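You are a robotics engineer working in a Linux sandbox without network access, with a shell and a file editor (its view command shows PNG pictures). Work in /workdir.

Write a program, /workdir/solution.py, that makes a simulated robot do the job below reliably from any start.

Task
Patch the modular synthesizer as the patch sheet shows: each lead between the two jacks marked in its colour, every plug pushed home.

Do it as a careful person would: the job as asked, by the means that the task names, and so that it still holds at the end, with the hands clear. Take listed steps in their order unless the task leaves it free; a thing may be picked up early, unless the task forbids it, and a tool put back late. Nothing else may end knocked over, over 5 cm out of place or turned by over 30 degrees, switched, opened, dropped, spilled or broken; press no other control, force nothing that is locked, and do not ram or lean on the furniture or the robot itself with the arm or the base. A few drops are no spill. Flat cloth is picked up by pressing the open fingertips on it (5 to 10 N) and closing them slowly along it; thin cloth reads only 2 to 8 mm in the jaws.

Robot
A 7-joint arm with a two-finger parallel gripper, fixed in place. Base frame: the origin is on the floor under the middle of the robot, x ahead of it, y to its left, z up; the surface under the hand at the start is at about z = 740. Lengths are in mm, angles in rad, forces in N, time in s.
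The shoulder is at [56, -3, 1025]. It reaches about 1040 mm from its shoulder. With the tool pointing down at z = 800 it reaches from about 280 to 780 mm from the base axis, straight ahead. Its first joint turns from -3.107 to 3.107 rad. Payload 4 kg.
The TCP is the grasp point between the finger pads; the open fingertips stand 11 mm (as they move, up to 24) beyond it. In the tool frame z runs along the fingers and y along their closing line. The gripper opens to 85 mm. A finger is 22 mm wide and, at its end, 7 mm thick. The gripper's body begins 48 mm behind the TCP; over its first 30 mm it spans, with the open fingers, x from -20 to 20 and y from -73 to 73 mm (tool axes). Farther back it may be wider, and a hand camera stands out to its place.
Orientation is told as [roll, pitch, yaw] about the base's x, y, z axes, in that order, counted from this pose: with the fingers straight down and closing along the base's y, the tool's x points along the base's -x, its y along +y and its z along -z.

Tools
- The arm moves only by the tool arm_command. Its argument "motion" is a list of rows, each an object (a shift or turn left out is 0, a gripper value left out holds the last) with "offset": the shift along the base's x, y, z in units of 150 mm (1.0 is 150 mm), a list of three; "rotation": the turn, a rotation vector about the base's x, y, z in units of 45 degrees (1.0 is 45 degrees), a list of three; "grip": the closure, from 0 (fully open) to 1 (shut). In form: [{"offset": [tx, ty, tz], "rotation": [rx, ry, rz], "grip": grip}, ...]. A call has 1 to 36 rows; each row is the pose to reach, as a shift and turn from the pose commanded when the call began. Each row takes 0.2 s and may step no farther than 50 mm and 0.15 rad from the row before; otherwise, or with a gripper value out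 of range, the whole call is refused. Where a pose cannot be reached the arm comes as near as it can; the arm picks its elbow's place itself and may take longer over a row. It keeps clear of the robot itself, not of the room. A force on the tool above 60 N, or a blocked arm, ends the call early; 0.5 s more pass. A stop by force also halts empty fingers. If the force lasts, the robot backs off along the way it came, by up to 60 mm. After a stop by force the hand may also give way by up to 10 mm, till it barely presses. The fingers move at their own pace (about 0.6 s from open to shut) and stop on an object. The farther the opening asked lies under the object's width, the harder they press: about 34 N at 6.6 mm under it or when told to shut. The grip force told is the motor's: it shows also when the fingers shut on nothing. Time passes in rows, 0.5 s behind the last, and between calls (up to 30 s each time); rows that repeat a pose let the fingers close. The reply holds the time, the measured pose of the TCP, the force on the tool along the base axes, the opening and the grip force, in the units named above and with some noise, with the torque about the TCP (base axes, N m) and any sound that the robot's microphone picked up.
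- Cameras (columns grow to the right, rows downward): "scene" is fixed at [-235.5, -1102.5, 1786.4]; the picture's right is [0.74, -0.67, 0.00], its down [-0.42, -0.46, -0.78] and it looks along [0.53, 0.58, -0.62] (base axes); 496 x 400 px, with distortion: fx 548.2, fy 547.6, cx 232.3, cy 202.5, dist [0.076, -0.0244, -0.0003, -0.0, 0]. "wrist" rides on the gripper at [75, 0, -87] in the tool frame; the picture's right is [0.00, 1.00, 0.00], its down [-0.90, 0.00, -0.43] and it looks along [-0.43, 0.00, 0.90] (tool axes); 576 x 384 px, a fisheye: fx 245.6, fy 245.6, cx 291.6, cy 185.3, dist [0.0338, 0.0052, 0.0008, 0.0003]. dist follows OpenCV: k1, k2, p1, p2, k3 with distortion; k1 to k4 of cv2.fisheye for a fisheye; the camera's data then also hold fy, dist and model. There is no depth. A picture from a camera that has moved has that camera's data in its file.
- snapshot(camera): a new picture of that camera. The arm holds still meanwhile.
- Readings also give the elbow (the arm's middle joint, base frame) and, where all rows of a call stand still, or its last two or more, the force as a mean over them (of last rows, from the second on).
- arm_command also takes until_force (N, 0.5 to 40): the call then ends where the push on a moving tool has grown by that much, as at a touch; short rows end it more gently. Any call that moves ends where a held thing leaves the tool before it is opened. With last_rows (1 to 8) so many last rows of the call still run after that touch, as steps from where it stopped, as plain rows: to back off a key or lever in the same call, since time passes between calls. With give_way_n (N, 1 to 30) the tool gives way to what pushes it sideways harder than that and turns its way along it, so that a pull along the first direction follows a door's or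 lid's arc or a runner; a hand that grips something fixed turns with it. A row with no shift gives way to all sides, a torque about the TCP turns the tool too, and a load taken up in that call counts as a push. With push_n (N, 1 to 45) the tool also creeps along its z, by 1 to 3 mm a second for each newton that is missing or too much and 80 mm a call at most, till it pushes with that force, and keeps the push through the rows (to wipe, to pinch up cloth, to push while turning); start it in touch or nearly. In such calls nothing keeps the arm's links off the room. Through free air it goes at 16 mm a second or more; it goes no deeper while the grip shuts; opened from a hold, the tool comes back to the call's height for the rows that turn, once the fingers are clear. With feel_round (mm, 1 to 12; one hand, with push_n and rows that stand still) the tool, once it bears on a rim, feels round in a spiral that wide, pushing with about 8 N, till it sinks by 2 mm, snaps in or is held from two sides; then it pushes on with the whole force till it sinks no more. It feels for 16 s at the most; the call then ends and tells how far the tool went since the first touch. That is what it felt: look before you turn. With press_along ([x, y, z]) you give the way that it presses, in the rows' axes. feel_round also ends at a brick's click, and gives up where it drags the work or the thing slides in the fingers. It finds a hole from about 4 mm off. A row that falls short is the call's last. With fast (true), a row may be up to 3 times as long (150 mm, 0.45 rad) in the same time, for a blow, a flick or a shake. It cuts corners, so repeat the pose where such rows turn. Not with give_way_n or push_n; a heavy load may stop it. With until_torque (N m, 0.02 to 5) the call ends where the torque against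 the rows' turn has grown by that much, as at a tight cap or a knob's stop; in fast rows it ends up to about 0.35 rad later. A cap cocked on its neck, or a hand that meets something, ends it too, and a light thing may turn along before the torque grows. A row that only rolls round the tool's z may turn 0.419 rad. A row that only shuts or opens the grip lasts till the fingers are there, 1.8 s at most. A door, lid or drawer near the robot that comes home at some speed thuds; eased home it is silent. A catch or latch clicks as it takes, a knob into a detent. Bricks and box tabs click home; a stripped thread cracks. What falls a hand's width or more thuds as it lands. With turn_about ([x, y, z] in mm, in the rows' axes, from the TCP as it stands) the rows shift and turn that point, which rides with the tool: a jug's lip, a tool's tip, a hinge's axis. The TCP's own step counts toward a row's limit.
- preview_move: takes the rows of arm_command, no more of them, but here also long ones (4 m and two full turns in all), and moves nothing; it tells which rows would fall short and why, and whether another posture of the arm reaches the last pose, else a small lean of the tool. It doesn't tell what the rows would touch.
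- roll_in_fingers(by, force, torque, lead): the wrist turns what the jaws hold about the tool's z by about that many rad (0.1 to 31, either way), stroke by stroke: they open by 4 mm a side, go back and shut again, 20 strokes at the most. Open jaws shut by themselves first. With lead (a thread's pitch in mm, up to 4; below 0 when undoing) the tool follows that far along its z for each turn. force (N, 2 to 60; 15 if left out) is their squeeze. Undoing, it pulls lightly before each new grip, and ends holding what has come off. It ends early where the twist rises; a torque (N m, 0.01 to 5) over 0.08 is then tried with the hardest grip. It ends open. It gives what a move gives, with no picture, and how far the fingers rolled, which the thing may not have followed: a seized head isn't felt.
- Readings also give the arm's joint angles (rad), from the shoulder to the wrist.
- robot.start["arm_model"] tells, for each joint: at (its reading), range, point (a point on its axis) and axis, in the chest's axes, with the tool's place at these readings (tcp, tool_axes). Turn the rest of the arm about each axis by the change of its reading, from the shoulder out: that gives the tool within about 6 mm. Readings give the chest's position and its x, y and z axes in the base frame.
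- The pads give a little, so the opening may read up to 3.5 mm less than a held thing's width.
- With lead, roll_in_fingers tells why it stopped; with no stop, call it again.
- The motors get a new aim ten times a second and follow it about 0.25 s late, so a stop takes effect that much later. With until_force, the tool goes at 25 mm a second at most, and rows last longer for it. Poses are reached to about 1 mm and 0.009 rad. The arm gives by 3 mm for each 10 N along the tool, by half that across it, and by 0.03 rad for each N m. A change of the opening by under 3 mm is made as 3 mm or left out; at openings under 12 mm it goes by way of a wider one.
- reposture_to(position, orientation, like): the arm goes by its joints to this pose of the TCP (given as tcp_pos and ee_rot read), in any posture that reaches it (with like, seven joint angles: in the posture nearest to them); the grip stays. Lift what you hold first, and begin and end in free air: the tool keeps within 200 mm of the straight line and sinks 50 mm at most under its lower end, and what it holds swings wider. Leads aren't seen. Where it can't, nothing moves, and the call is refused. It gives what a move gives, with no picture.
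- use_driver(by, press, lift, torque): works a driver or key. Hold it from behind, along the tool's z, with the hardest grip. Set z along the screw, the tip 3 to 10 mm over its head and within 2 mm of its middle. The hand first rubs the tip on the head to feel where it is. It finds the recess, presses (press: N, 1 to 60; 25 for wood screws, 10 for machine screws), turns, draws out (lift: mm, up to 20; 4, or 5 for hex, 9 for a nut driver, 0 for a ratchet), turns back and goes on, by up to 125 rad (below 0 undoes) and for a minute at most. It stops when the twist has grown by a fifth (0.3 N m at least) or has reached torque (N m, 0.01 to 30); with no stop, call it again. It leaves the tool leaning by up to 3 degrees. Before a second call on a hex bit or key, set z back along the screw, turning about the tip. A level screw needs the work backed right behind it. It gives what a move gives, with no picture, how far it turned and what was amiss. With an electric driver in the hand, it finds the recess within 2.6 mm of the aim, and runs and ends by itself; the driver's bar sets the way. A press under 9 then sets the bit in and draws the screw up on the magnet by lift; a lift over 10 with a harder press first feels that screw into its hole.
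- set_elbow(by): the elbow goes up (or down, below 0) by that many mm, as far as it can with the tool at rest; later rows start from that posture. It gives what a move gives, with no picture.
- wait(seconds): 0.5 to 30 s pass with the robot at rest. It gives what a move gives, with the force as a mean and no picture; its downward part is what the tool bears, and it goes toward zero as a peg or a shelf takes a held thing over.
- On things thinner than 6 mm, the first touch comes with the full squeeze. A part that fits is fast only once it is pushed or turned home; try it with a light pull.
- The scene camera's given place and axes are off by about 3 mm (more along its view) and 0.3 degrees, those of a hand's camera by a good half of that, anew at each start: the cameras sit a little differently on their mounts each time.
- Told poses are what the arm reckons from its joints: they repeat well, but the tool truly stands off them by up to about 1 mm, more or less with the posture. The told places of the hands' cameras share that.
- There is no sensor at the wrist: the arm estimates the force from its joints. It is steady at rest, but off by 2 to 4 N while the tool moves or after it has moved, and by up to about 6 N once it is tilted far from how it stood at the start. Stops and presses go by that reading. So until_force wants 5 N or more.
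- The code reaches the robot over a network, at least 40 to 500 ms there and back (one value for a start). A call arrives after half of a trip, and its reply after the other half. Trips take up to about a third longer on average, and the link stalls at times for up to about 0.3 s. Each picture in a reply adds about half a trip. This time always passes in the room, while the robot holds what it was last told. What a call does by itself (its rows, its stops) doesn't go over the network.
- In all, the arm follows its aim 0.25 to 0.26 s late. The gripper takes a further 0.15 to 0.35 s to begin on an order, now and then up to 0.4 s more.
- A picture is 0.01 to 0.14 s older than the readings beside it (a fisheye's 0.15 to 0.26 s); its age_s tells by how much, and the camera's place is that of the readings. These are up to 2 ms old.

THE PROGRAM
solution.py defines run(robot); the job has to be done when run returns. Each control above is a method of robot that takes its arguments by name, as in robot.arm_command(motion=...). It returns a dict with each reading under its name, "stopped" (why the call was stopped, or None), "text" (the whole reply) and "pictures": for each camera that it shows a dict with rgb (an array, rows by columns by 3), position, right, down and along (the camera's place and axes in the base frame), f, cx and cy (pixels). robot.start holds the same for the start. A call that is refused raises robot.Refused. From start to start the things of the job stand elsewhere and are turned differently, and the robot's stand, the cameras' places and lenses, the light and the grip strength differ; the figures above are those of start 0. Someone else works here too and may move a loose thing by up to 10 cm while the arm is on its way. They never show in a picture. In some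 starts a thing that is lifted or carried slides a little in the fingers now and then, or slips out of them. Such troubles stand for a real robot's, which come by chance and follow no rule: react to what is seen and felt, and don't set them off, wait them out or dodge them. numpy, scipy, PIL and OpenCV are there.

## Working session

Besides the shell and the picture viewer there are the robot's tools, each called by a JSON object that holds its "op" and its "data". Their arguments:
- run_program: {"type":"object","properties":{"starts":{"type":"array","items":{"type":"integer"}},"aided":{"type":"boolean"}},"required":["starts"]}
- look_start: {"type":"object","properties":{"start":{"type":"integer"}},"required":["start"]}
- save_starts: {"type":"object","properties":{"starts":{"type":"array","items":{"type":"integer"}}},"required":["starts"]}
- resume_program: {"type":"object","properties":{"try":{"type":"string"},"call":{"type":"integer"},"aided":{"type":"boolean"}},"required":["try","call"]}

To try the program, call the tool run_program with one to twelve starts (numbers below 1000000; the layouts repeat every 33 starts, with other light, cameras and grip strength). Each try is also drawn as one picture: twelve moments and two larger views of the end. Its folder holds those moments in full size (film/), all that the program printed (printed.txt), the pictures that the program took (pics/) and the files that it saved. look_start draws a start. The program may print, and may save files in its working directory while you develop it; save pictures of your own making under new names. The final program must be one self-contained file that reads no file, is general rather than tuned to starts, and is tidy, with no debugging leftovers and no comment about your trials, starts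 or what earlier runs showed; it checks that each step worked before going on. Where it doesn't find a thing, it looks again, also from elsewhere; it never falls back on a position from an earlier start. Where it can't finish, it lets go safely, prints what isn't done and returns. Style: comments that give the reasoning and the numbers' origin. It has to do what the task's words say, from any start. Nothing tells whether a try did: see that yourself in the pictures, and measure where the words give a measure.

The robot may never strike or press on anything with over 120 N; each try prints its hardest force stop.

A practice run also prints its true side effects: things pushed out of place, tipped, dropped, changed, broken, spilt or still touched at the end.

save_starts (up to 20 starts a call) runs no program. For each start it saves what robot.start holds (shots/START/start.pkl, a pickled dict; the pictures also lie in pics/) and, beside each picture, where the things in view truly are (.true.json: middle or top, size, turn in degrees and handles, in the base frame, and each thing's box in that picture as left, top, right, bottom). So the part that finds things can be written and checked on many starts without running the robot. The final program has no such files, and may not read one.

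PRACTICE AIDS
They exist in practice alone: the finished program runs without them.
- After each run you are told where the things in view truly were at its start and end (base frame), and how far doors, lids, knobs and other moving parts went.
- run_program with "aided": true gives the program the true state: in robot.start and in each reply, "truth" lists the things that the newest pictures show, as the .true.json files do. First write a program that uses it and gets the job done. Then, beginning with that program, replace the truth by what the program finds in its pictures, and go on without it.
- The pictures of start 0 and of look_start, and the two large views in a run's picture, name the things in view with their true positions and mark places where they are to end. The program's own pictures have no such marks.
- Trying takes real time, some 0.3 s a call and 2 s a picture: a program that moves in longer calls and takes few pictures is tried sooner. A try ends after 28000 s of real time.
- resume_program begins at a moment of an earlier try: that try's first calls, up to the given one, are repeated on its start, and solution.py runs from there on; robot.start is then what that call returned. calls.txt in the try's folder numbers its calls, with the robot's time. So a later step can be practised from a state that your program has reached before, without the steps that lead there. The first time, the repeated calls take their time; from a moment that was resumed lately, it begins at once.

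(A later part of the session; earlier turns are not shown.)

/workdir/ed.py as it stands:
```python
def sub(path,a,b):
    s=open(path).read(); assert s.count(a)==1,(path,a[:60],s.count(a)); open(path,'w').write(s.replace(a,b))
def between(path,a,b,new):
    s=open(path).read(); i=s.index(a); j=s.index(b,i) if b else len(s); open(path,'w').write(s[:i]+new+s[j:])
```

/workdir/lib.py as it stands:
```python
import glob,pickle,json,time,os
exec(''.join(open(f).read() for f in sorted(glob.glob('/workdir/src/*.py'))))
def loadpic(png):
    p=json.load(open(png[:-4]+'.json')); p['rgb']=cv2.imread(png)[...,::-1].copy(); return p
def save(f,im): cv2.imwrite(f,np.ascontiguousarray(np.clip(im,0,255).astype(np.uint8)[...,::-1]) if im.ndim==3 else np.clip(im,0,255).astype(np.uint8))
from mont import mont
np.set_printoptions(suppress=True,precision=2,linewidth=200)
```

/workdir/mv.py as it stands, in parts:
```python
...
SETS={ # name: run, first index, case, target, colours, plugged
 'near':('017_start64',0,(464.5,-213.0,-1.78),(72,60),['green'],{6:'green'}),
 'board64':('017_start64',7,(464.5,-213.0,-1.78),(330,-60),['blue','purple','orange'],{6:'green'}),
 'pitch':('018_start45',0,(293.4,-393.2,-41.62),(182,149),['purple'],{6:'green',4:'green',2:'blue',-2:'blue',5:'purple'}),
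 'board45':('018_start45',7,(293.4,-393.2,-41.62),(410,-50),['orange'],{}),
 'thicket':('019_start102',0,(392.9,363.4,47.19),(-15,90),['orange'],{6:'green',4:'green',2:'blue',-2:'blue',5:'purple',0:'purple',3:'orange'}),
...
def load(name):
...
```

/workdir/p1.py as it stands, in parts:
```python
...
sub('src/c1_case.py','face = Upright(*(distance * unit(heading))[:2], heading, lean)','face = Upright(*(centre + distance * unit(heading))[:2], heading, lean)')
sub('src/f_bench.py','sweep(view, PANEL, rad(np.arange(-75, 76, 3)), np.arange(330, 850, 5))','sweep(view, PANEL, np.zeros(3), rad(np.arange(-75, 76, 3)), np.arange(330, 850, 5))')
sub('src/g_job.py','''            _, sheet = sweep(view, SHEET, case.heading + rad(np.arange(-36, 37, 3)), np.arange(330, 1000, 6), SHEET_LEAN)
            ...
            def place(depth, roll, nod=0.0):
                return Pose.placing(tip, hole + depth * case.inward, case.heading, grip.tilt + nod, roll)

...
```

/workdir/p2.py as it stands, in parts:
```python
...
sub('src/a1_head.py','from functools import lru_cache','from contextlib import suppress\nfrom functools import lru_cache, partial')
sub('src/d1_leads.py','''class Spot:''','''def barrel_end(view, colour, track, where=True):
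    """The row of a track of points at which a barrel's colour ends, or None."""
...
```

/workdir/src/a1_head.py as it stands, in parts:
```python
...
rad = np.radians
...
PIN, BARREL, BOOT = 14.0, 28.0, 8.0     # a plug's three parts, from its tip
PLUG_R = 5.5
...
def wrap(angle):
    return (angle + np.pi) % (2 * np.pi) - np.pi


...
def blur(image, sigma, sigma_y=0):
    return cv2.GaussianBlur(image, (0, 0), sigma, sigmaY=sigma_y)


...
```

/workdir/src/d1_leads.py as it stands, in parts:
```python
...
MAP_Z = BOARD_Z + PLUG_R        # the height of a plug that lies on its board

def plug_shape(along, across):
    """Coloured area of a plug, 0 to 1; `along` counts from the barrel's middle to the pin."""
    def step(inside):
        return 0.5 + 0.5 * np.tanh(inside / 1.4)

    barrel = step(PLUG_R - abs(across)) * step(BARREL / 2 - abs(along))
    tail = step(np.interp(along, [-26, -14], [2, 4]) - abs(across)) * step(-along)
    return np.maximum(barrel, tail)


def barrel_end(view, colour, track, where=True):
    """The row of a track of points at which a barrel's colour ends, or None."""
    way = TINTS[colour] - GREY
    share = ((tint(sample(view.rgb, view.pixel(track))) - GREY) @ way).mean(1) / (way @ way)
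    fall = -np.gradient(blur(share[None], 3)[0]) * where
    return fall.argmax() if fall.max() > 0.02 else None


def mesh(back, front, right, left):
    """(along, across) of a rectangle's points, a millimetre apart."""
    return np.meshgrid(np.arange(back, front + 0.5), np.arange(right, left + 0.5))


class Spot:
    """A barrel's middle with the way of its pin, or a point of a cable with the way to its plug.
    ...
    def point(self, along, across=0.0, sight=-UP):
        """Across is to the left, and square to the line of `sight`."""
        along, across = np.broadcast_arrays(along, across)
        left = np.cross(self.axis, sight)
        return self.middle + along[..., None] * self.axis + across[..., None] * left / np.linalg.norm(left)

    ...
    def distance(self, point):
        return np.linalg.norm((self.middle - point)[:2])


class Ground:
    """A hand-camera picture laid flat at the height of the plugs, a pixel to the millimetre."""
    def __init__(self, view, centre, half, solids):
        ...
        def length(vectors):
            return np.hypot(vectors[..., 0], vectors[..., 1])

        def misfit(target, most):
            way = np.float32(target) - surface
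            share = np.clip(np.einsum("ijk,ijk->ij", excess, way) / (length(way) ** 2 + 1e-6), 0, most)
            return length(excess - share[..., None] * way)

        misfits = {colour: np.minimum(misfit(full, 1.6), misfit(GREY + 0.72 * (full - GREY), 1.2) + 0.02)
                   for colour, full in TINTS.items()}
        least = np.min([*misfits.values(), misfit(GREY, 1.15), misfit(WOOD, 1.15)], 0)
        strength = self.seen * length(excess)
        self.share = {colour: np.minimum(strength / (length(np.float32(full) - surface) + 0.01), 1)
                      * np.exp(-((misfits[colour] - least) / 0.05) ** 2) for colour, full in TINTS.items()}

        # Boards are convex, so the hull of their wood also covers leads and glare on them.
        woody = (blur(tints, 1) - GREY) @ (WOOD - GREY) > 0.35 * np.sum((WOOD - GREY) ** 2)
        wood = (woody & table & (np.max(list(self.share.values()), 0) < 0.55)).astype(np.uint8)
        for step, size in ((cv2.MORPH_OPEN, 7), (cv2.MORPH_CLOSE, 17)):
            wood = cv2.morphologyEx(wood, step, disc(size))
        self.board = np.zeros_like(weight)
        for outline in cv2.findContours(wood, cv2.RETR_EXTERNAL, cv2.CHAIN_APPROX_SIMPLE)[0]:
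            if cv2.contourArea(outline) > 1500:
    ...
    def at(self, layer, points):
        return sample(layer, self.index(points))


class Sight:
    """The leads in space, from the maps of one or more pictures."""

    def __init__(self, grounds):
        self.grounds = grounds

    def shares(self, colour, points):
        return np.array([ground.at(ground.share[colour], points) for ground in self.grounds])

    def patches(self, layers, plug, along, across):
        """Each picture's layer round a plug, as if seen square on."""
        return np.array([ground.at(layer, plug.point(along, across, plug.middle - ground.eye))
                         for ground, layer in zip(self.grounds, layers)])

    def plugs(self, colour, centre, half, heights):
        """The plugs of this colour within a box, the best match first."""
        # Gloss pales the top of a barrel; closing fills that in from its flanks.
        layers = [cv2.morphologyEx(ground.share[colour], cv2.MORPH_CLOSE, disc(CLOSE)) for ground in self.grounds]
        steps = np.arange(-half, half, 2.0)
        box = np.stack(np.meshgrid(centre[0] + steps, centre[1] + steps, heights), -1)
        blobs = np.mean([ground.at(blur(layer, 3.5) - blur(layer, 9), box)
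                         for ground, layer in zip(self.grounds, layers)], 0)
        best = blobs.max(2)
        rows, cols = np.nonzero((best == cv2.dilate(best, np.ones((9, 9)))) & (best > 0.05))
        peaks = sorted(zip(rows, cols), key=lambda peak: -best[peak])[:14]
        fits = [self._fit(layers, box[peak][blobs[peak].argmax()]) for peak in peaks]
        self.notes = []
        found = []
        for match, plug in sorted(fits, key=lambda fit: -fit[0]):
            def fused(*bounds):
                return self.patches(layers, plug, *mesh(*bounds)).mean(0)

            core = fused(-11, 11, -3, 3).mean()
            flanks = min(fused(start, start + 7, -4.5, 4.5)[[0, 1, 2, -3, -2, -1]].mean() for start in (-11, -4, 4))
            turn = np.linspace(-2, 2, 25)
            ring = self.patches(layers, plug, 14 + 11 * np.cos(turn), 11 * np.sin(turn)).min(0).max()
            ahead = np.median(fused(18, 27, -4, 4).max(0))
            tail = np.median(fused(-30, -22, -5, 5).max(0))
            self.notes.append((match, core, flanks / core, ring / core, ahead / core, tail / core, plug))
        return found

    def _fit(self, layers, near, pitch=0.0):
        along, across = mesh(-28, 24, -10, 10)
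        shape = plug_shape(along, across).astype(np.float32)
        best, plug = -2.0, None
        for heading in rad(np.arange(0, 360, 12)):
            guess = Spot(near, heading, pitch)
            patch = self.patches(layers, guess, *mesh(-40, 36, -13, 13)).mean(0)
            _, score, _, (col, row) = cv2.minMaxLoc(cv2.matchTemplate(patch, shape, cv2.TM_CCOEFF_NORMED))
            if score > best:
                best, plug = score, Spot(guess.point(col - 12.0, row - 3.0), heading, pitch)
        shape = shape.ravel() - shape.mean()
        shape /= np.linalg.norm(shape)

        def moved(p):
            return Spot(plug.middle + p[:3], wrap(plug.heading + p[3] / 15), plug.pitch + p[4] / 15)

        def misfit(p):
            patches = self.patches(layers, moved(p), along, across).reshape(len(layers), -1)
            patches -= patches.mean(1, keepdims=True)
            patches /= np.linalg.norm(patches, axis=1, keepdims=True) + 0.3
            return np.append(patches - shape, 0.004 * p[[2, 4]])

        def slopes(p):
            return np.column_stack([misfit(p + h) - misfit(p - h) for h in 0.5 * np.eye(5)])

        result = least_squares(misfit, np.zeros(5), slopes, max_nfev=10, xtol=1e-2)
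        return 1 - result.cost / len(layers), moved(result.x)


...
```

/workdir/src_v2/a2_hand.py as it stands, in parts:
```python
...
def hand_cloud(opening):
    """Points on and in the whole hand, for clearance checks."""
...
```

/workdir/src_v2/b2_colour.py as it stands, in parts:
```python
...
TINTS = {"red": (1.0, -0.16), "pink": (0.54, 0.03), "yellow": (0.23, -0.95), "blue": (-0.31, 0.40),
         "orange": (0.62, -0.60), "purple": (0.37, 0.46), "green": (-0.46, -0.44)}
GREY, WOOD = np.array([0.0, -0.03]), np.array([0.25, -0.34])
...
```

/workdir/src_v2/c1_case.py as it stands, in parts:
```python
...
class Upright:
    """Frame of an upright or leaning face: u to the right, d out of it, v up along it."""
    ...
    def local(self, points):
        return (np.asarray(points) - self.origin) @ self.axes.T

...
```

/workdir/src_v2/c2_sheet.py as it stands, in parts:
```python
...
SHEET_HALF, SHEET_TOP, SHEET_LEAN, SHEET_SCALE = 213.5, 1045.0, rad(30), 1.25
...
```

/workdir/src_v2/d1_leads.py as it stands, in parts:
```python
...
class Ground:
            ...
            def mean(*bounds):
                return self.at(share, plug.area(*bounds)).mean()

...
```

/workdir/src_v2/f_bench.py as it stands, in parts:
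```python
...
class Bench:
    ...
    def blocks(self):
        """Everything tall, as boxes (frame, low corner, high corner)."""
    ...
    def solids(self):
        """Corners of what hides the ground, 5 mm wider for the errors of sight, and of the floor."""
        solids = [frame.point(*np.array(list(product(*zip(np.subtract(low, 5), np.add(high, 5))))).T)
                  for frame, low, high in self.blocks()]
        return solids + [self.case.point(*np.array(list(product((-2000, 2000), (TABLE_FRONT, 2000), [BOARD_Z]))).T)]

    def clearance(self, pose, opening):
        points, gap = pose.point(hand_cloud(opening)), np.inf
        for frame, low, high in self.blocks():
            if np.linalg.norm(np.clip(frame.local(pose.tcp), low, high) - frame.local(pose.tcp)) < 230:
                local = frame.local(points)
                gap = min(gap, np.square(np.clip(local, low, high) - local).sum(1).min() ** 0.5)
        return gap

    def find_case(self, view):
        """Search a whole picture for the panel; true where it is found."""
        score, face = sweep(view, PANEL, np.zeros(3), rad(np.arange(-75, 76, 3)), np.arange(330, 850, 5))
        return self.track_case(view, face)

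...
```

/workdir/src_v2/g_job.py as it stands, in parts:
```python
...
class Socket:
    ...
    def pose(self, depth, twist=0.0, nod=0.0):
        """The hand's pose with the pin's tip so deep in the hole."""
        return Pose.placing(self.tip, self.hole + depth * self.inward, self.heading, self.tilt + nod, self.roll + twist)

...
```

View /workdir/v/a.png

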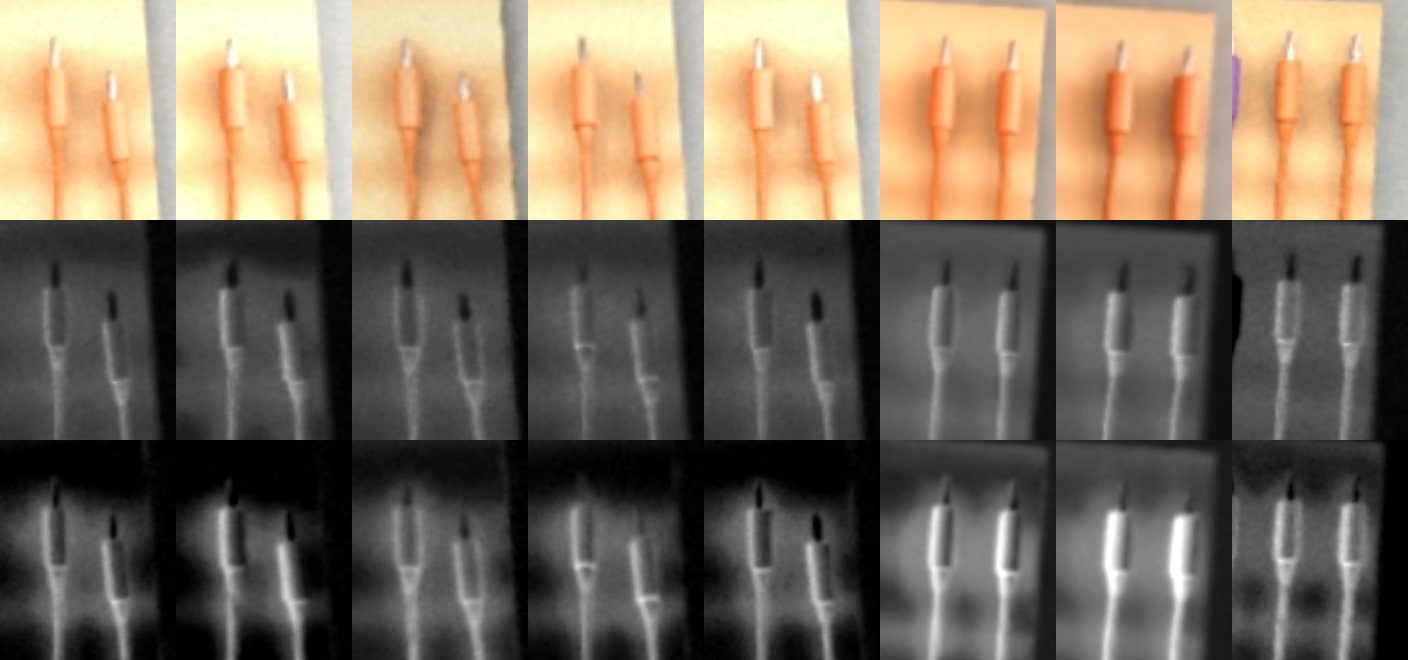

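```bash
cd /workdir && python3 - <<'EOF'
from ed import sub,between
f='src/d1_leads.py'
between(f,'def plug_shape','def barrel_end','''def plug_parts(along, across):
    """Cover (0 to 1) of a plug's pin, barrel and tail; `along` counts from the barrel's middle to the pin."""
    def step(inside):
        return 0.5 + 0.5 * np.tanh(inside / 1.4)

    pin = step(2 - abs(across)) * step(PIN / 2 - abs(along - (BARREL + PIN) / 2))
    barrel = step(PLUG_R - abs(across)) * step(BARREL / 2 - abs(along))
    tail = step(np.interp(along, [-26, -14], [2, 4]) - abs(across)) * step(-BARREL / 2 - along)
    return pin, barrel, tail


''')
sub(f,'''        least = np.min([*misfits.values(), misfit(GREY, 1.15), misfit(WOOD, 1.15)], 0)
        strength = self.seen * length(excess)
        self.share = {colour: np.minimum(strength / (length(np.float32(full) - surface) + 0.01), 1)
                      * np.exp(-((misfits[colour] - least) / 0.05) ** 2) for colour, full in TINTS.items()}
''','''        grey = misfit(GREY, 1.15)
        least = np.min([*misfits.values(), grey, misfit(WOOD, 1.15)], 0)

        def share(target, off):
            contrast = np.maximum(length(np.float32(target) - surface), 0.3)
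            return self.seen * np.minimum(length(excess) / contrast, 1) * np.exp(-((off - least) / 0.05) ** 2)

        self.share = {colour: share(full, misfits[colour]) for colour, full in TINTS.items()}
        self.metal = share(GREY, grey) * weight * (length(surface - np.float32(GREY)) > 0.2)    # pins show on wood
''')
between(f,'    def plugs(self',None,'''    def plugs(self, colour, centre, half, heights):
        """The plugs of this colour within a box, the best match first."""
        layers = [ground.share[colour] - ground.metal for ground in self.grounds]
        steps = np.arange(-half, half, 2.0)
        box = np.stack(np.meshgrid(centre[0] + steps, centre[1] + steps, heights), -1)
        blobs = np.mean([ground.at(blur(ground.share[colour], 3.5) - blur(layer, 9), box)
                         for ground, layer in zip(self.grounds, layers)], 0)
        best = blobs.max(2)
        rows, cols = np.nonzero((best == cv2.dilate(best, np.ones((9, 9)))) & (best > 0.05))
        peaks = sorted(zip(rows, cols), key=lambda peak: -best[peak])[:30]
        guesses = sorted((self._guess(layers, box[peak][blobs[peak].argmax()]) for peak in peaks), key=lambda g: -g[0])
        self.notes = []
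        found = []
        for score, guess in guesses[:7]:
            match, plug = self._refine(layers, guess)

            def fused(*bounds):
                return self.patches(layers, plug, *mesh(*bounds)).mean(0)

            core = fused(-11, 11, -3, 3).mean()
            flanks = min(fused(start, start + 7, -4.5, 4.5)[[0, 1, 2, -3, -2, -1]].mean() for start in (-11, -4, 4))
            turn = np.linspace(-2, 2, 25)
            ring = self.patches(layers, plug, 14 + 11 * np.cos(turn), 11 * np.sin(turn)).min(0).max()
            front = fused(17, 25, -6, 6).mean(1)
            pin = (front[:2].mean() + front[-2:].mean()) / 2 - front[5:8].mean()
            tail = np.median(fused(-30, -22, -5, 5).max(0))
            self.notes.append((score, match, core, flanks, ring, pin, tail, plug))
        return found

    def _guess(self, layers, near):
        """The level plug that matches best near a point, as (correlation, plug)."""
        pin, barrel, tail = plug_parts(*mesh(-28, 30, -10, 10))
        shape = (0.7 * barrel + tail - 0.6 * pin).astype(np.float32)
        around = Spot(near, 0).point(*mesh(-55, 55, -55, 55))
        fused = np.mean([ground.at(layer, around) for ground, layer in zip(self.grounds, layers)], 0)
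        best = (-2.0, None)
        for degrees in range(0, 360, 10):
            turned = cv2.warpAffine(fused, cv2.getRotationMatrix2D((55, 55), degrees, 1), (111, 111))
            _, score, _, (col, row) = cv2.minMaxLoc(cv2.matchTemplate(turned[41:70, 15:108], shape, cv2.TM_CCOEFF_NORMED))
            if score > best[0]:
                best = score, Spot(Spot(near, rad(degrees)).point(col - 12.0, row - 4.0), rad(degrees))
        return best

    def _refine(self, layers, plug):
        """Fit a plug's place in space to all pictures, as (match, plug).

        Light and gloss shade each part in a way of its own, anew in each picture."""
        along, across = mesh(-28, 30, -10, 10)
        pin, barrel, tail = plug_parts(along, across)
        parts = [np.ones_like(pin), pin, tail, barrel, barrel * across, barrel * across ** 2]
        basis = np.linalg.qr(np.column_stack([part.ravel() for part in parts]))[0]

        def moved(p):
            return Spot(plug.middle + p[:3], wrap(plug.heading + p[3] / 15), plug.pitch + p[4] / 15)

        def misfit(p):
            patches = self.patches(layers, moved(p), along, across).reshape(len(layers), -1)
            patches -= patches.mean(1, keepdims=True)
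            patches /= np.linalg.norm(patches, axis=1, keepdims=True) + 1e-3
            # The last two terms hold height and pitch where the pictures do not tell them.
            return np.append(patches - patches @ basis @ basis.T, 0.01 * p[[2, 4]])

        def slopes(p):
            return np.column_stack([misfit(p + h) - misfit(p - h) for h in 0.5 * np.eye(5)])

        result = least_squares(misfit, np.zeros(5), slopes, max_nfev=10, xtol=1e-2)
        return 1 - 2 * result.cost / len(layers), moved(result.x)
''')
EOF
cat > t4.py <<'EOF'
from mv import *
import sys
subs=eval(sys.argv[1])
for name in sys.argv[2:] or SETS:
    V,b,P,cols=load(name)
    t=time.time(); G=[Ground(v,P-30*b.case.inward,270,b.solids()) for v in V]; t=(time.time()-t)/7
    print('==',name,'%.2f'%t)
    for c in cols:
      for sub in subs:
        S=Sight([G[i] for i in sub]); t=time.time()
        S.plugs(c,P,200,np.arange(744,790,3.)); t=time.time()-t
        N=[]
        for m in S.notes:
            if all(m[-1].distance(n[-1].middle)>6 for n in N) and m[4]<.4 and m[6]>.2: N.append(m)
        print(c,sub,'%.1fs'%t,' | '.join('%s %s h%.0f p%.1f'%(np.round(m[:-1],2),b.case.local(m[-1].middle).round(1),np.degrees(wrap(m[-1].heading-b.case.heading)),np.degrees(m[-1].pitch)) for m in N[:3]))
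EOF
python3 t4.py '((4,5,6),(1,2,6))' 2>&1 | sed 's/  */ /g; s/\[ /[/g; s/ \]/]/g; s/\b0\./\./g'
```

```text
== near .67
green (4, 5, 6) 1.8s [.94 .98 .89 .83 .04 . .73] [78.6 31.4 745.] h11 p-3.9 | [.91 .36 .3 .24 .03 .01 .25] [61.9 48.6 789.] h12 p-1.0 | [.82 .39 .29 .31 .03 -. .34] [143. 9.8 744.3] h1 p1.3
green (1, 2, 6) 1.7s [.95 .97 .85 .78 .04 . .74] [78.6 31.8 745.1] h11 p-2.9 | [.89 .43 .28 .22 .03 -. .25] [59.4 39.5 788.6] h11 p-.6 | [.88 .39 .3 .24 .03 . .25] [96.1 39.4 788.9] h12 p-.6
== board64 .52
blue (4, 5, 6) 3.2s [.86 .97 .29 .14 . -.01 .28] [210.1 -220.1 748.7] h-85 p0.7 | [.86 .65 .29 .17 . -. .33] [196. -217.9 750.] h92 p0.0 | [.8 .82 .31 .14 . -. .3] [244.5 -182.8 794.] h-88 p-7.1
blue (1, 2, 6) 1.3s [.81 .81 .86 .69 -.02 .3 .54] [325.4 -58.4 751.] h-4 p-1.2 | [.77 .81 .85 .65 -.04 .3 .62] [295.2 -59.2 752.4] h-2 p-1.9
purple (4, 5, 6) 1.6s [.92 .97 .9 .79 -.03 .36 .72] [353.3 -57.6 752.6] h-3 p-3.5 | [.91 .97 .9 .78 -.03 .27 .67] [383.3 -56.1 752.4] h-3 p-4.0 | [.84 .9 .82 .38 .02 -.01 .28] [245.5 -167.7 770.4] h-88 p-8.4
purple (1, 2, 6) 1.7s [.92 .98 .89 .79 -.01 .43 .71] [383.2 -55.8 752.3] h-3 p-2.6 | [.92 .98 .88 .8 -.03 .48 .71] [353.2 -57.4 752.5] h-3 p-1.9 | [.83 .91 .81 .37 .02 -.01 .43] [245.1 -168.2 768.6] h-89 p-10.1
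orange (4, 5, 6) 1.5s [.89 .95 .52 .59 .02 .38 .7] [441.6 -53. 750.8] h-3 p-3.8 | [.87 .94 .48 .55 -.01 .35 .69] [411.4 -54.7 751.3] h-3 p-4.9 | [.82 .78 .66 .26 .02 -. .36] [232.4 -174.9 777.6] h92 p9.7
orange (1, 2, 6) 1.3s [.88 .96 .5 .6 -.01 .48 .73] [411.1 -54.4 751.7] h-3 p-3.0 | [.87 .96 .56 .61 .01 .5 .67] [441.2 -52.8 751.3] h-3 p-2.4 | [.81 .3 .23 .11 -.01 -.08 .21] [382.3 -51.8 788.7] h2 p-.9
== pitch .61
purple (4, 5, 6) 1.6s [.96 .97 .87 .74 -.03 .2 .7] [266.4 126. 758.4] h-78 p-.6 | [.88 .74 .24 .11 . . .29] [49.4 6.3 781.6] h16 p3.5 | [.88 .74 .25 .11 . . .28] [36.7 -4.7 767.8] h12 p-4.1
purple (1, 2, 6) 1.9s [.95 .98 .9 .77 -.02 .18 .69] [265.9 125.7 759.7] h-78 p1.8 | [.89 .36 .26 .14 . .03 .27] [48.8 27.3 786.2] h21 p0.3 | [.87 .47 .26 .15 . -. .32] [72.1 27.5 752.1] h4 p0.5
== board45 .49
orange (4, 5, 6) 1.5s [.85 .62 .15 .17 . .01 .4] [413.4 71.3 787.] h178 p7.8 | [.83 .83 .62 .3 .02 -.14 .57] [434.8 -47.6 757.7] h-0 p-5.0 | [.81 .81 .54 .24 -.01 -.13 .62] [405. -50.2 757.3] h-0 p-6.2
orange (1, 2, 6) 1.7s [.83 .85 .61 .32 .04 -.1 .64] [435.4 -47.6 756.2] h-0 p-4.9 | [.78 .82 .55 .24 -.01 -.15 .68] [404.8 -50. 757.6] h1 p-7.7 | [.76 .64 .38 .18 . .02 .58] [391.4 143.3 750.6] h-180 p0.6
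== thicket .51
orange (4, 5, 6) 1.4s [.85 .39 .3 .24 .04 -. .32] [58.4 -2.4 788.3] h-6 p-1.5 | [.84 .43 .34 .29 .06 -.01 .35] [53.8 -30.5 749.9] h-6 p-1.9 | [.84 .83 .77 .41 .02 -.04 .7] [-20.6 43.8 757.4] h24 p18.1
orange (1, 2, 6) 1.3s [.81 .76 .49 .47 .02 -.04 .5] [-21.7 41.9 750.6] h26 p28.7 | [.74 .36 .13 .01 .01 .02 .28] [-249.1 113.7 749.1] h173 p0.7 | [.74 .36 .35 .35 .09 . .34] [46.4 -21.3 754.8] h-6 p-15.0
== bright .46
orange (4, 5, 6) 2.3s [.81 .59 .13 .13 -.01 . .34] [405.7 70. 789.7] h179 p5.5 | [.8 .7 .32 .08 -.01 -.04 .53] [385.7 -52. 753.5] h11 p-6.5 | [.78 .86 .17 .24 .04 .53 .51] [417.7 -35. 753.9] h5 p-3.6
orange (1, 2, 6) 1.7s [.83 .9 .19 .25 .03 .59 .56] [418. -35.2 753.3] h5 p-3.7 | [.78 .57 .21 .1 -.03 -.18 .35] [402.7 63.2 790.7] h175 p-5.3 | [.78 .64 .34 .08 -.01 -.02 .5] [385.2 -51. 752.4] h13 p-3.7
== left35 .53
red (4, 5, 6) 1.4s [.97 .98 .81 .73 -.02 .38 .68] [-259.1 -28.3 755.1] h-4 p-2.5 | [.96 .98 .88 .77 -. .36 .72] [-229.4 -26.3 755.2] h-3 p-3.2 | [.7 .79 .22 .07 . .03 .39] [-237.7 163.7 751.6] h-179 p-7.0
red (1, 2, 6) 1.7s [.97 .97 .81 .73 -.02 .54 .69] [-258.4 -27.7 752.2] h-4 p-2.8 | [.97 .97 .88 .76 -.01 .42 .7] [-228.4 -25.9 752.5] h-3 p-1.9 | [.72 .35 .28 .25 .18 -.01 .33] [-164.9 -122.4 760.6] h-13 p-5.2
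yellow (4, 5, 6) 1.4s [.97 .95 .5 .51 -.02 .43 .59] [-316.7 -31.7 754.9] h-4 p-2.4 | [.97 .95 .51 .51 -.02 .37 .69] [-286.9 -30. 755.] h-4 p-3.3 | [.74 .72 .42 .12 . -.04 .56] [-290.1 92.6 750.8] h-176 p1.4
yellow (1, 2, 6) 1.7s [.98 .94 .58 .57 -.02 .59 .7] [-316.5 -31.1 751.9] h-4 p-2.3 | [.96 .94 .56 .55 -.02 .58 .71] [-286.4 -29.4 751.7] h-4 p-2.4 | [.79 .66 .22 .03 -.01 -.01 .38] [-306. 68.9 783.2] h178 p-3.8
pink (4, 5, 6) 1.5s [.98 .92 .55 .55 -. .34 .74] [-373.7 -35.6 756.1] h-4 p-3.3 | [.97 .94 .66 .68 -.01 .35 .76] [-344.2 -33.5 755.9] h-4 p-3.0 | [.72 .78 .29 .1 . .01 .49] [-356.7 161.3 753.8] h171 p-8.7
pink (1, 2, 6) 1.3s [.98 .91 .53 .51 -. .46 .75] [-374. -34.9 752.4] h-4 p-3.5 | [.97 .93 .66 .63 -.01 .53 .76] [-344.3 -33.1 752.3] h-4 p-1.3 | [.89 .33 .26 .17 -. .11 .22] [-321.3 -31. 788.2] h-6 p-3.6
== arch35 .46
green (4, 5, 6) 1.6s [.84 .36 .24 .14 . -. .35] [151.4 -4.4 753.6] h-4 p-1.1 | [.84 .42 .31 .25 . -.01 .31] [74.3 -4.6 759.7] h-4 p-4.6 | [.82 .38 .3 .25 . . .31] [70.6 -16.5 744.5] h-3 p-.4
green (1, 2, 6) 1.7s [.86 .44 .32 .32 . -.01 .32] [64.5 -9.2 749.3] h1 p0.8 | [.85 .43 .29 .13 . -. .31] [186. -24.3 742.9] h5 p0.8 | [.83 .41 .3 .28 .01 . .34] [94.9 -2.2 755.4] h3 p1.4
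blue (4, 5, 6) 1.8s [.88 .41 .29 .24 . . .28] [-37.8 -17.1 744.1] h-2 p3.0 | [.83 .4 .31 .29 . . .32] [70.6 -27.1 747.2] h-3 p2.3 | [.81 .36 .31 .26 . . .3] [13. -26.2 742.6] h-3 p-2.0
blue (1, 2, 6) 1.6s [.87 .41 .31 .3 .01 -. .29] [-32.1 -7.6 743.8] h-1 p5.5 | [.8 .37 .28 .29 . . .34] [43.4 -3.2 747.2] h-4 p1.4 | [.8 .35 .3 .29 . . .35] [74.2 -19.3 750.5] h-6 p-.9
purple (4, 5, 6) 1.9s [.88 .46 .28 .18 . .01 .32] [93.4 13.2 782.1] h-11 p-1.8 | [.88 .44 .32 .25 . -. .34] [11.8 -4.7 765.3] h5 p-2.2 | [.88 .45 .28 .2 . . .35] [86.5 -10.3 750.4] h-5 p1.0
purple (1, 2, 6) 2.0s [.9 .5 .31 .22 . -.02 .33] [81.7 -2.7 758.5] h-2 p-.6 | [.85 .53 .29 .3 . -. .36] [132.8 -5.1 764.7] h-2 p5.3 | [.84 .46 .33 .32 . -.01 .33] [21.4 -11.2 748.1] h3 p-2.8
```

```bash
cd /workdir && python3 - <<'EOF'
from ed import sub,between
f='src/d1_leads.py'
between(f,'class Sight','    def _refine','''class Sight:
    """The leads in space, from the maps of one or more pictures of the table round `centre`."""

    def __init__(self, views, bench, centre, half):
        self.bench, self.centre, self.half = bench, centre, half
        self.grounds = [Ground(view, centre, half + 70, bench.solids()) for view in views]

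    def shares(self, colour, points):
        return np.array([ground.at(ground.share[colour], points) for ground in self.grounds])

    def patches(self, layers, plug, along, across):
        """Each picture's layer round a plug, as if seen square on."""
        return np.array([ground.at(layer, plug.point(along, across, plug.middle - ground.eye))
                         for ground, layer in zip(self.grounds, layers)])

    def plugs(self, colour, heights=(MAP_Z,), pitch=0.0):
        """The loose plugs of this colour, the best match first.

        Medians over the pictures drop what only one of them puts at a place."""
        layers = [ground.share[colour] - ground.metal for ground in self.grounds]
        steps = np.arange(-self.half, self.half, 2.0)
        box = np.stack(np.meshgrid(self.centre[0] + steps, self.centre[1] + steps, heights), -1)
        blobs = np.median([ground.at(blur(ground.share[colour], 3.5) - blur(layer, 9), box)
                           for ground, layer in zip(self.grounds, layers)], 0)
        best = blobs.max(2)
        peaks = zip(*np.nonzero((best == cv2.dilate(best, np.ones((9, 9)))) & (best > 0.05)))
        peaks = [box[peak][blobs[peak].argmax()] for peak in sorted(peaks, key=lambda peak: -best[peak])]
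        peaks = [peak for peak in peaks if self.bench.distance(peak) > 6][:25]
        guesses = [guess for peak in peaks for guess in self._guesses(layers, peak)]
        fits, tried = [], []
        self.notes = []
        for _, guess in sorted(guesses, key=lambda guess: -guess[0]):
            guess = Spot(guess.middle, guess.heading, pitch)
            new = all(np.linalg.norm(guess.point(20) - other.point(20)) > 3 for other in tried)
            if new and len(tried) < 8 and self._shows_plug(layers, guess, 0.6):
                tried.append(guess)
                fits.append(self._refine(layers, guess))
        found = []
        for match, plug in sorted(fits, key=lambda fit: -fit[0]):
            ok = self._shows_plug(layers, plug, 1.0)
            self.notes.append((match, *self.last, plug))
            if match > 0.7 and ok and all(plug.distance(other.middle) > 12 for other in found):
                found.append(plug)
        return found

    def _shows_plug(self, layers, plug, strictness):
        """A bent cable matches nearly as well. Only at a plug does the colour end,
        and grow wider than a cable or carry a pin."""
        def fused(along, across):
            return np.median(self.patches(layers, plug, along, across), 0)

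        turn = np.linspace(-2, 2, 25)
        beyond = fused(BARREL / 2 + 11 * np.cos(turn), 11 * np.sin(turn)).max()
        tail = fused(*mesh(-36, -24, -7, 7)).clip(0)
        depth, width = np.median(tail.max(0)), np.median(tail.sum(0))
        barrel = np.percentile(fused(*mesh(-11, 11, -7, 7)).clip(0).sum(0), 25)
        front = fused(*mesh(17, 25, -6, 6)).mean(1)
        pin = front[[0, 1, -2, -1]].mean() - front[5:8].mean()
        self.last = (depth, beyond / (depth + 1e-3), barrel, barrel / (width + 1e-3), pin)
        return (depth > 0.25 * strictness and beyond * strictness < 0.6 * depth
                and (barrel > 1.3 * strictness * width or pin > 0.25 * strictness))

    def _guesses(self, layers, near):
        """The level plugs that match best near a point, as (correlation, plug): one by its
        barrel, and one by its pin and tail, since gloss can make a barrel look like wood."""
        pin, barrel, tail = plug_parts(*mesh(-28, 30, -10, 10))
        around = Spot(near, 0).point(*mesh(-60, 60, -60, 60))
        fused = np.median([ground.at(layer, around) for ground, layer in zip(self.grounds, layers)], 0)
        headings = range(0, 360, 10)
        # Room for a shift of 12 mm back, 22 mm ahead and 6 mm aside.
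        turned = [cv2.warpAffine(fused, cv2.getRotationMatrix2D((60, 60), degrees, 1), (121, 121))[44:77, 20:113]
                  for degrees in headings]
        for shape in (barrel + tail, 0.3 * barrel + tail - pin):
            scores = np.array([cv2.matchTemplate(patch, np.float32(shape), cv2.TM_CCOEFF_NORMED) for patch in turned])
            turn, row, col = np.unravel_index(scores.argmax(), scores.shape)
            heading = rad(headings[turn])
            yield scores.max(), Spot(Spot(near, heading).point(col - 12.0, row - 6.0), heading)

''')
f='src/f_bench.py'
between(f,'    def clearance','    def find_case','''    def distance(self, points):
        """How near the nearest of these points comes to anything tall."""
        gaps = []
        for frame, low, high in self.blocks():
            local = frame.local(np.atleast_2d(points))
            gaps.append(np.square(np.clip(local, low, high) - local).sum(1).min() ** 0.5)
        return min(gaps)

    def clearance(self, pose, opening):
        return self.distance(pose.point(hand_cloud(opening))) if self.distance(pose.tcp) < 230 else np.inf

''')
EOF
cat > t4.py <<'EOF'
from mv import *
import sys
subs=eval(sys.argv[1])
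for name in sys.argv[2:] or SETS:
    V,b,P,cols=load(name)
    b.sheet=Upright(*b.case.point(400,-150,0)[:2],b.case.heading,SHEET_LEAN)
    for sub in subs:
      S=Sight([V[i] for i in sub],b,P,190)
      for c in cols:
        t=time.time()
        F=S.plugs(c,np.arange(744,790,3.)); t=time.time()-t
        N=[]
        for m in S.notes:
            if all(m[-1].distance(n[-1].middle)>6 for n in N): N.append(m)
        print(name,c,sub,'%.1fs'%t,' | '.join('%s%s %s h%.0f p%.1f'%('*'*(m[-1] in F),np.round(m[:-1],2),b.case.local(m[-1].middle).round(1),np.degrees(wrap(m[-1].heading-b.case.heading)),np.degrees(m[-1].pitch)) for m in N[:3]))
EOF
python3 t4.py '((4,5,6),(1,2,6))' 2>&1 | sed 's/  */ /g; s/\[ /[/g; s/ \]/]/g; s/\b0\./\./g'
```

```text
near green (4, 5, 6) 2.0s *[.98 .72 .05 9.42 2.51 .01] [78.6 31.4 745.1] h11 p-3.9 | [.71 .78 .77 3.51 .99 -.52] [135.6 91.4 788.5] h15 p-16.1 | [.69 .64 .91 3.34 .94 .03] [151.4 203.7 744.3] h-137 p-7.6
near green (1, 2, 6) 2.6s *[.98 .73 .06 9.22 2.44 -.] [78.6 31.8 745.1] h11 p-2.8 | [.86 .59 1.02 3.25 1. -.56] [132.3 181.9 741.2] h42 p-.1 | [.67 .7 .81 3.63 .98 .01] [178.8 181.7 756.9] h-145 p7.6
board64 blue (4, 5, 6) 2.6s *[.79 .33 -.05 7.6 14.61 .27] [325.4 -58.4 752.8] h-4 p-1.5 | *[.78 .35 -.1 7.4 21.12 .25] [294.7 -60. 751.] h-1 p2.2 | [.57 .91 -.01 .4 .05 .29] [294.7 -31.7 749.9] h179 p5.5
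board64 purple (4, 5, 6) 2.5s *[.97 .67 -.01 9.58 3.37 .2] [383.3 -56.1 752.3] h-3 p-3.7 | *[.97 .66 -.01 9.53 3.25 .36] [353.3 -57.6 752.5] h-3 p-3.4 | [.68 .62 -.01 7.1 3.09 .07] [363.9 -45.4 789.3] h-4 p-3.6
board64 orange (4, 5, 6) 2.4s *[.95 .68 .03 7.17 2.45 .39] [441.6 -53. 750.9] h-3 p-4.1 | *[.94 .59 -.01 6.9 2.69 .29] [411.4 -54.6 751.3] h-3 p-5.0 | [.68 .7 .44 3.16 .91 .03] [430.6 129.4 752.7] h165 p-11.6
board64 blue (1, 2, 6) 2.2s *[.82 .48 -.03 7.62 10.48 .29] [325.2 -58.3 752.5] h-3 p-2.0 | *[.81 .49 -.06 7.42 11.56 .28] [295.2 -59.2 752.5] h-2 p-2.1 | [.48 .1 -. 5.26 49.99 .08] [310.3 -53.7 786.5] h-7 p-.4
board64 purple (1, 2, 6) 1.9s *[.98 .73 -.02 9.44 2.9 .45] [353.2 -57.4 752.5] h-3 p-1.9 | *[.98 .69 -.01 9.61 3.22 .43] [383.1 -55.8 752.4] h-3 p-2.8 | [.87 .62 .77 2.7 .98 -.48] [344.3 65. 749.8] h175 p-.3
board64 orange (1, 2, 6) 2.2s *[.96 .71 -.01 7. 2.23 .48] [411.1 -54.4 751.7] h-3 p-3.1 | *[.96 .67 .09 7.3 2.53 .52] [441.1 -52.8 751.5] h-3 p-2.7 | [.88 .66 .87 3.29 1.16 -.58] [401.2 77.4 748.4] h174 p-.1
pitch purple (4, 5, 6) 2.1s *[.97 .72 -.03 9.54 2.87 .2] [266.3 126. 758.4] h-78 p-.6 | [.65 .6 .91 3.03 1.06 .02] [73.1 163.9 781.9] h151 p9.6 | [.64 .67 .65 2.81 .94 -.23] [87.8 133.7 788.8] h-26 p-23.6
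pitch purple (1, 2, 6) 2.4s *[.97 .69 -.03 9.78 3.02 .17] [266. 125.7 759.6] h-78 p1.9 | [.75 .64 1.04 3.32 1.25 -.6] [186.3 149.1 769.1] h-68 p20.4 | [.68 .71 .73 3.47 .83 -.46] [145.7 174.3 744.6] h-64 p2.1
board45 orange (4, 5, 6) 2.4s *[.93 .54 .02 5.46 2.57 .28] [437.7 -47.9 755.7] h-6 p-1.0 | *[.91 .56 .03 4.73 1.97 .27] [407.2 -50.6 754.5] h-5 p0.7 | [.81 .61 .91 3.55 1.32 -.56] [431.9 87. 752.5] h177 p-2.0
board45 orange (1, 2, 6) 2.5s *[.93 .56 .09 5.6 2.36 .46] [437.8 -47.7 754.6] h-6 p-.9 | *[.92 .58 .08 4.79 1.95 .39] [407.7 -50. 754.9] h-6 p-1.2 | [.77 .59 .76 3.34 1.24 .07] [426.1 142.2 752.5] h169 p-2.0
thicket orange (4, 5, 6) 2.0s *[.82 .69 .05 6.66 1.94 -.08] [-20. 44.9 757.] h25 p16.0 | [.76 .67 .07 5.21 1.55 -.08] [-16. 52.5 766.8] h26 p9.2 | [.49 .74 .94 3.24 .84 -.75] [69.2 132. 783.3] h47 p-10.1
thicket orange (1, 2, 6) 2.1s [.66 .68 .29 4.19 1.18 .09] [-15.8 49.5 762.3] h23 p14.8 | [.45 .73 .82 3.72 1.11 -.] [95. 158.2 767.1] h-136 p0.2 | [.42 .73 .66 3.45 1.19 -.21] [73.6 134.8 788.] h-130 p0.8
bright orange (4, 5, 6) 2.1s *[.86 .53 .17 3.13 1.43 .44] [417.7 -35. 754.] h5 p-3.6 | [.85 .54 .84 3.01 1.18 -.42] [425.7 79.1 750.6] h-179 p-1.8 | [.81 .49 .71 2.26 .93 .04] [375.7 137.9 749.1] h169 p-3.0
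bright orange (1, 2, 6) 2.1s *[.9 .53 .12 3.14 1.42 .51] [418. -35.3 753.3] h5 p-3.7 | [.9 .54 .94 3.03 1.23 -.53] [387.7 64.2 749.1] h-5 p-.6 | [.67 .48 .17 2.3 .82 -.06] [385.8 -50.9 753.2] h11 p-5.1
left35 red (4, 5, 6) 2.3s *[.98 .7 . 9.16 2.97 .36] [-229.4 -26.3 755.3] h-3 p-3.3 | *[.98 .64 -.03 8.76 3.03 .35] [-259.1 -28.3 755.2] h-4 p-2.7 | [.79 .52 .86 2.02 .89 .03] [-237.7 163.7 751.5] h-179 p-7.1
left35 yellow (4, 5, 6) 2.4s *[.95 .55 -.01 6.41 2.03 .36] [-316.7 -31.7 754.9] h-4 p-2.4 | *[.95 .65 -.02 6.9 1.96 .3] [-286.9 -30. 755.] h-4 p-3.2 | [.8 .52 .73 2.73 1.1 -.31] [-291.1 91.4 750.4] h-178 p3.2
left35 pink (4, 5, 6) 2.3s *[.94 .71 -.01 8.73 2.69 .36] [-344.2 -33.5 755.9] h-4 p-2.9 | *[.92 .72 .01 6.16 1.95 .33] [-373.8 -35.5 755.9] h-4 p-3.2 | [.88 .63 1.08 3.3 1.11 -.65] [-348.5 37.5 751.6] h178 p0.8
left35 red (1, 2, 6) 1.9s *[.97 .67 . 8.99 2.99 .41] [-228.4 -25.9 752.5] h-3 p-1.8 | *[.97 .69 -.02 8.5 2.74 .56] [-258.4 -27.7 752.2] h-4 p-2.8 | [.84 .52 .8 2.42 1.16 -.44] [-234.8 101.9 748.4] h177 p0.6
left35 yellow (1, 2, 6) 1.9s *[.94 .67 -.01 6.78 1.91 .57] [-316.5 -31.1 751.9] h-4 p-2.4 | *[.93 .7 -.02 6.79 1.78 .59] [-286.4 -29.4 751.8] h-4 p-2.5 | [.84 .67 . 2.84 .83 -.] [-290.8 73.9 748.9] h-178 p-1.5
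left35 pink (1, 2, 6) 2.0s *[.91 .69 . 6.48 1.9 .5] [-374. -34.9 752.4] h-4 p-3.6 | *[.9 .71 -. 8.44 2.3 .43] [-345.9 -33.2 748.7] h-0 p6.5 | [.84 .68 .93 3.06 1.05 -.61] [-348.3 30.8 748.2] h177 p1.0
arch35 green (4, 5, 6) 2.5s [.68 .73 .6 3.09 .91 .04] [98.4 182. 757.2] h175 p8.7 | [.65 .75 .46 2.79 .89 -.24] [125.9 80.7 789.7] h-20 p-8.8 | [.6 .72 .78 3.22 .85 .03] [129.7 186.3 752.9] h-163 p19.3
arch35 blue (4, 5, 6) 1.9s [.71 .74 .16 3.05 .89 -.11] [18.3 105.1 787.6] h146 p7.1 | [.69 .75 .74 3.77 1.02 .03] [5. 184.3 747.7] h-176 p21.3 | [.64 .68 .88 3.73 1.08 .03] [-20.4 179.8 753.7] h160 p8.8
arch35 purple (4, 5, 6) 1.8s [.65 .68 .68 2.26 .76 -.38] [69.4 95.7 788.7] h-55 p-20.3 | [.57 .68 .68 2.51 .84 -.31] [61.9 101. 784.2] h-55 p-13.6 | [.48 .69 .13 2.4 .74 .02] [-11.7 121.7 772.8] h79 p-1.6
arch35 green (1, 2, 6) 2.4s [.65 .81 .27 2.9 .89 -.26] [124. 84. 791.4] h-19 p-14.5 | [.6 .91 .31 3.51 .6 -.09] [97.3 101.4 789.5] h19 p-15.4 | [.58 .74 .56 3.01 .76 -.05] [118.9 55.5 760.6] h176 p-2.9
arch35 blue (1, 2, 6) 2.0s [.68 .78 .76 3.72 .95 .02] [5.4 183.7 748.9] h-175 p20.7 | [.63 .4 .54 2.54 1.87 -.13] [22.7 98.8 776.1] h-33 p-9.6 | [.61 .74 .26 2.82 .8 -.05] [28.3 91. 783.2] h-35 p-10.0
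arch35 purple (1, 2, 6) 1.7s [.53 .73 .17 3.09 .84 .01] [-8.6 123.8 777.8] h83 p-18.5 | [.53 .71 .76 3.03 1.08 -.38] [57.5 104.6 781.] h118 p-3.8 | [.46 .74 .86 3.37 .87 .04] [38. 132.8 760.5] h-106 p14.4
```

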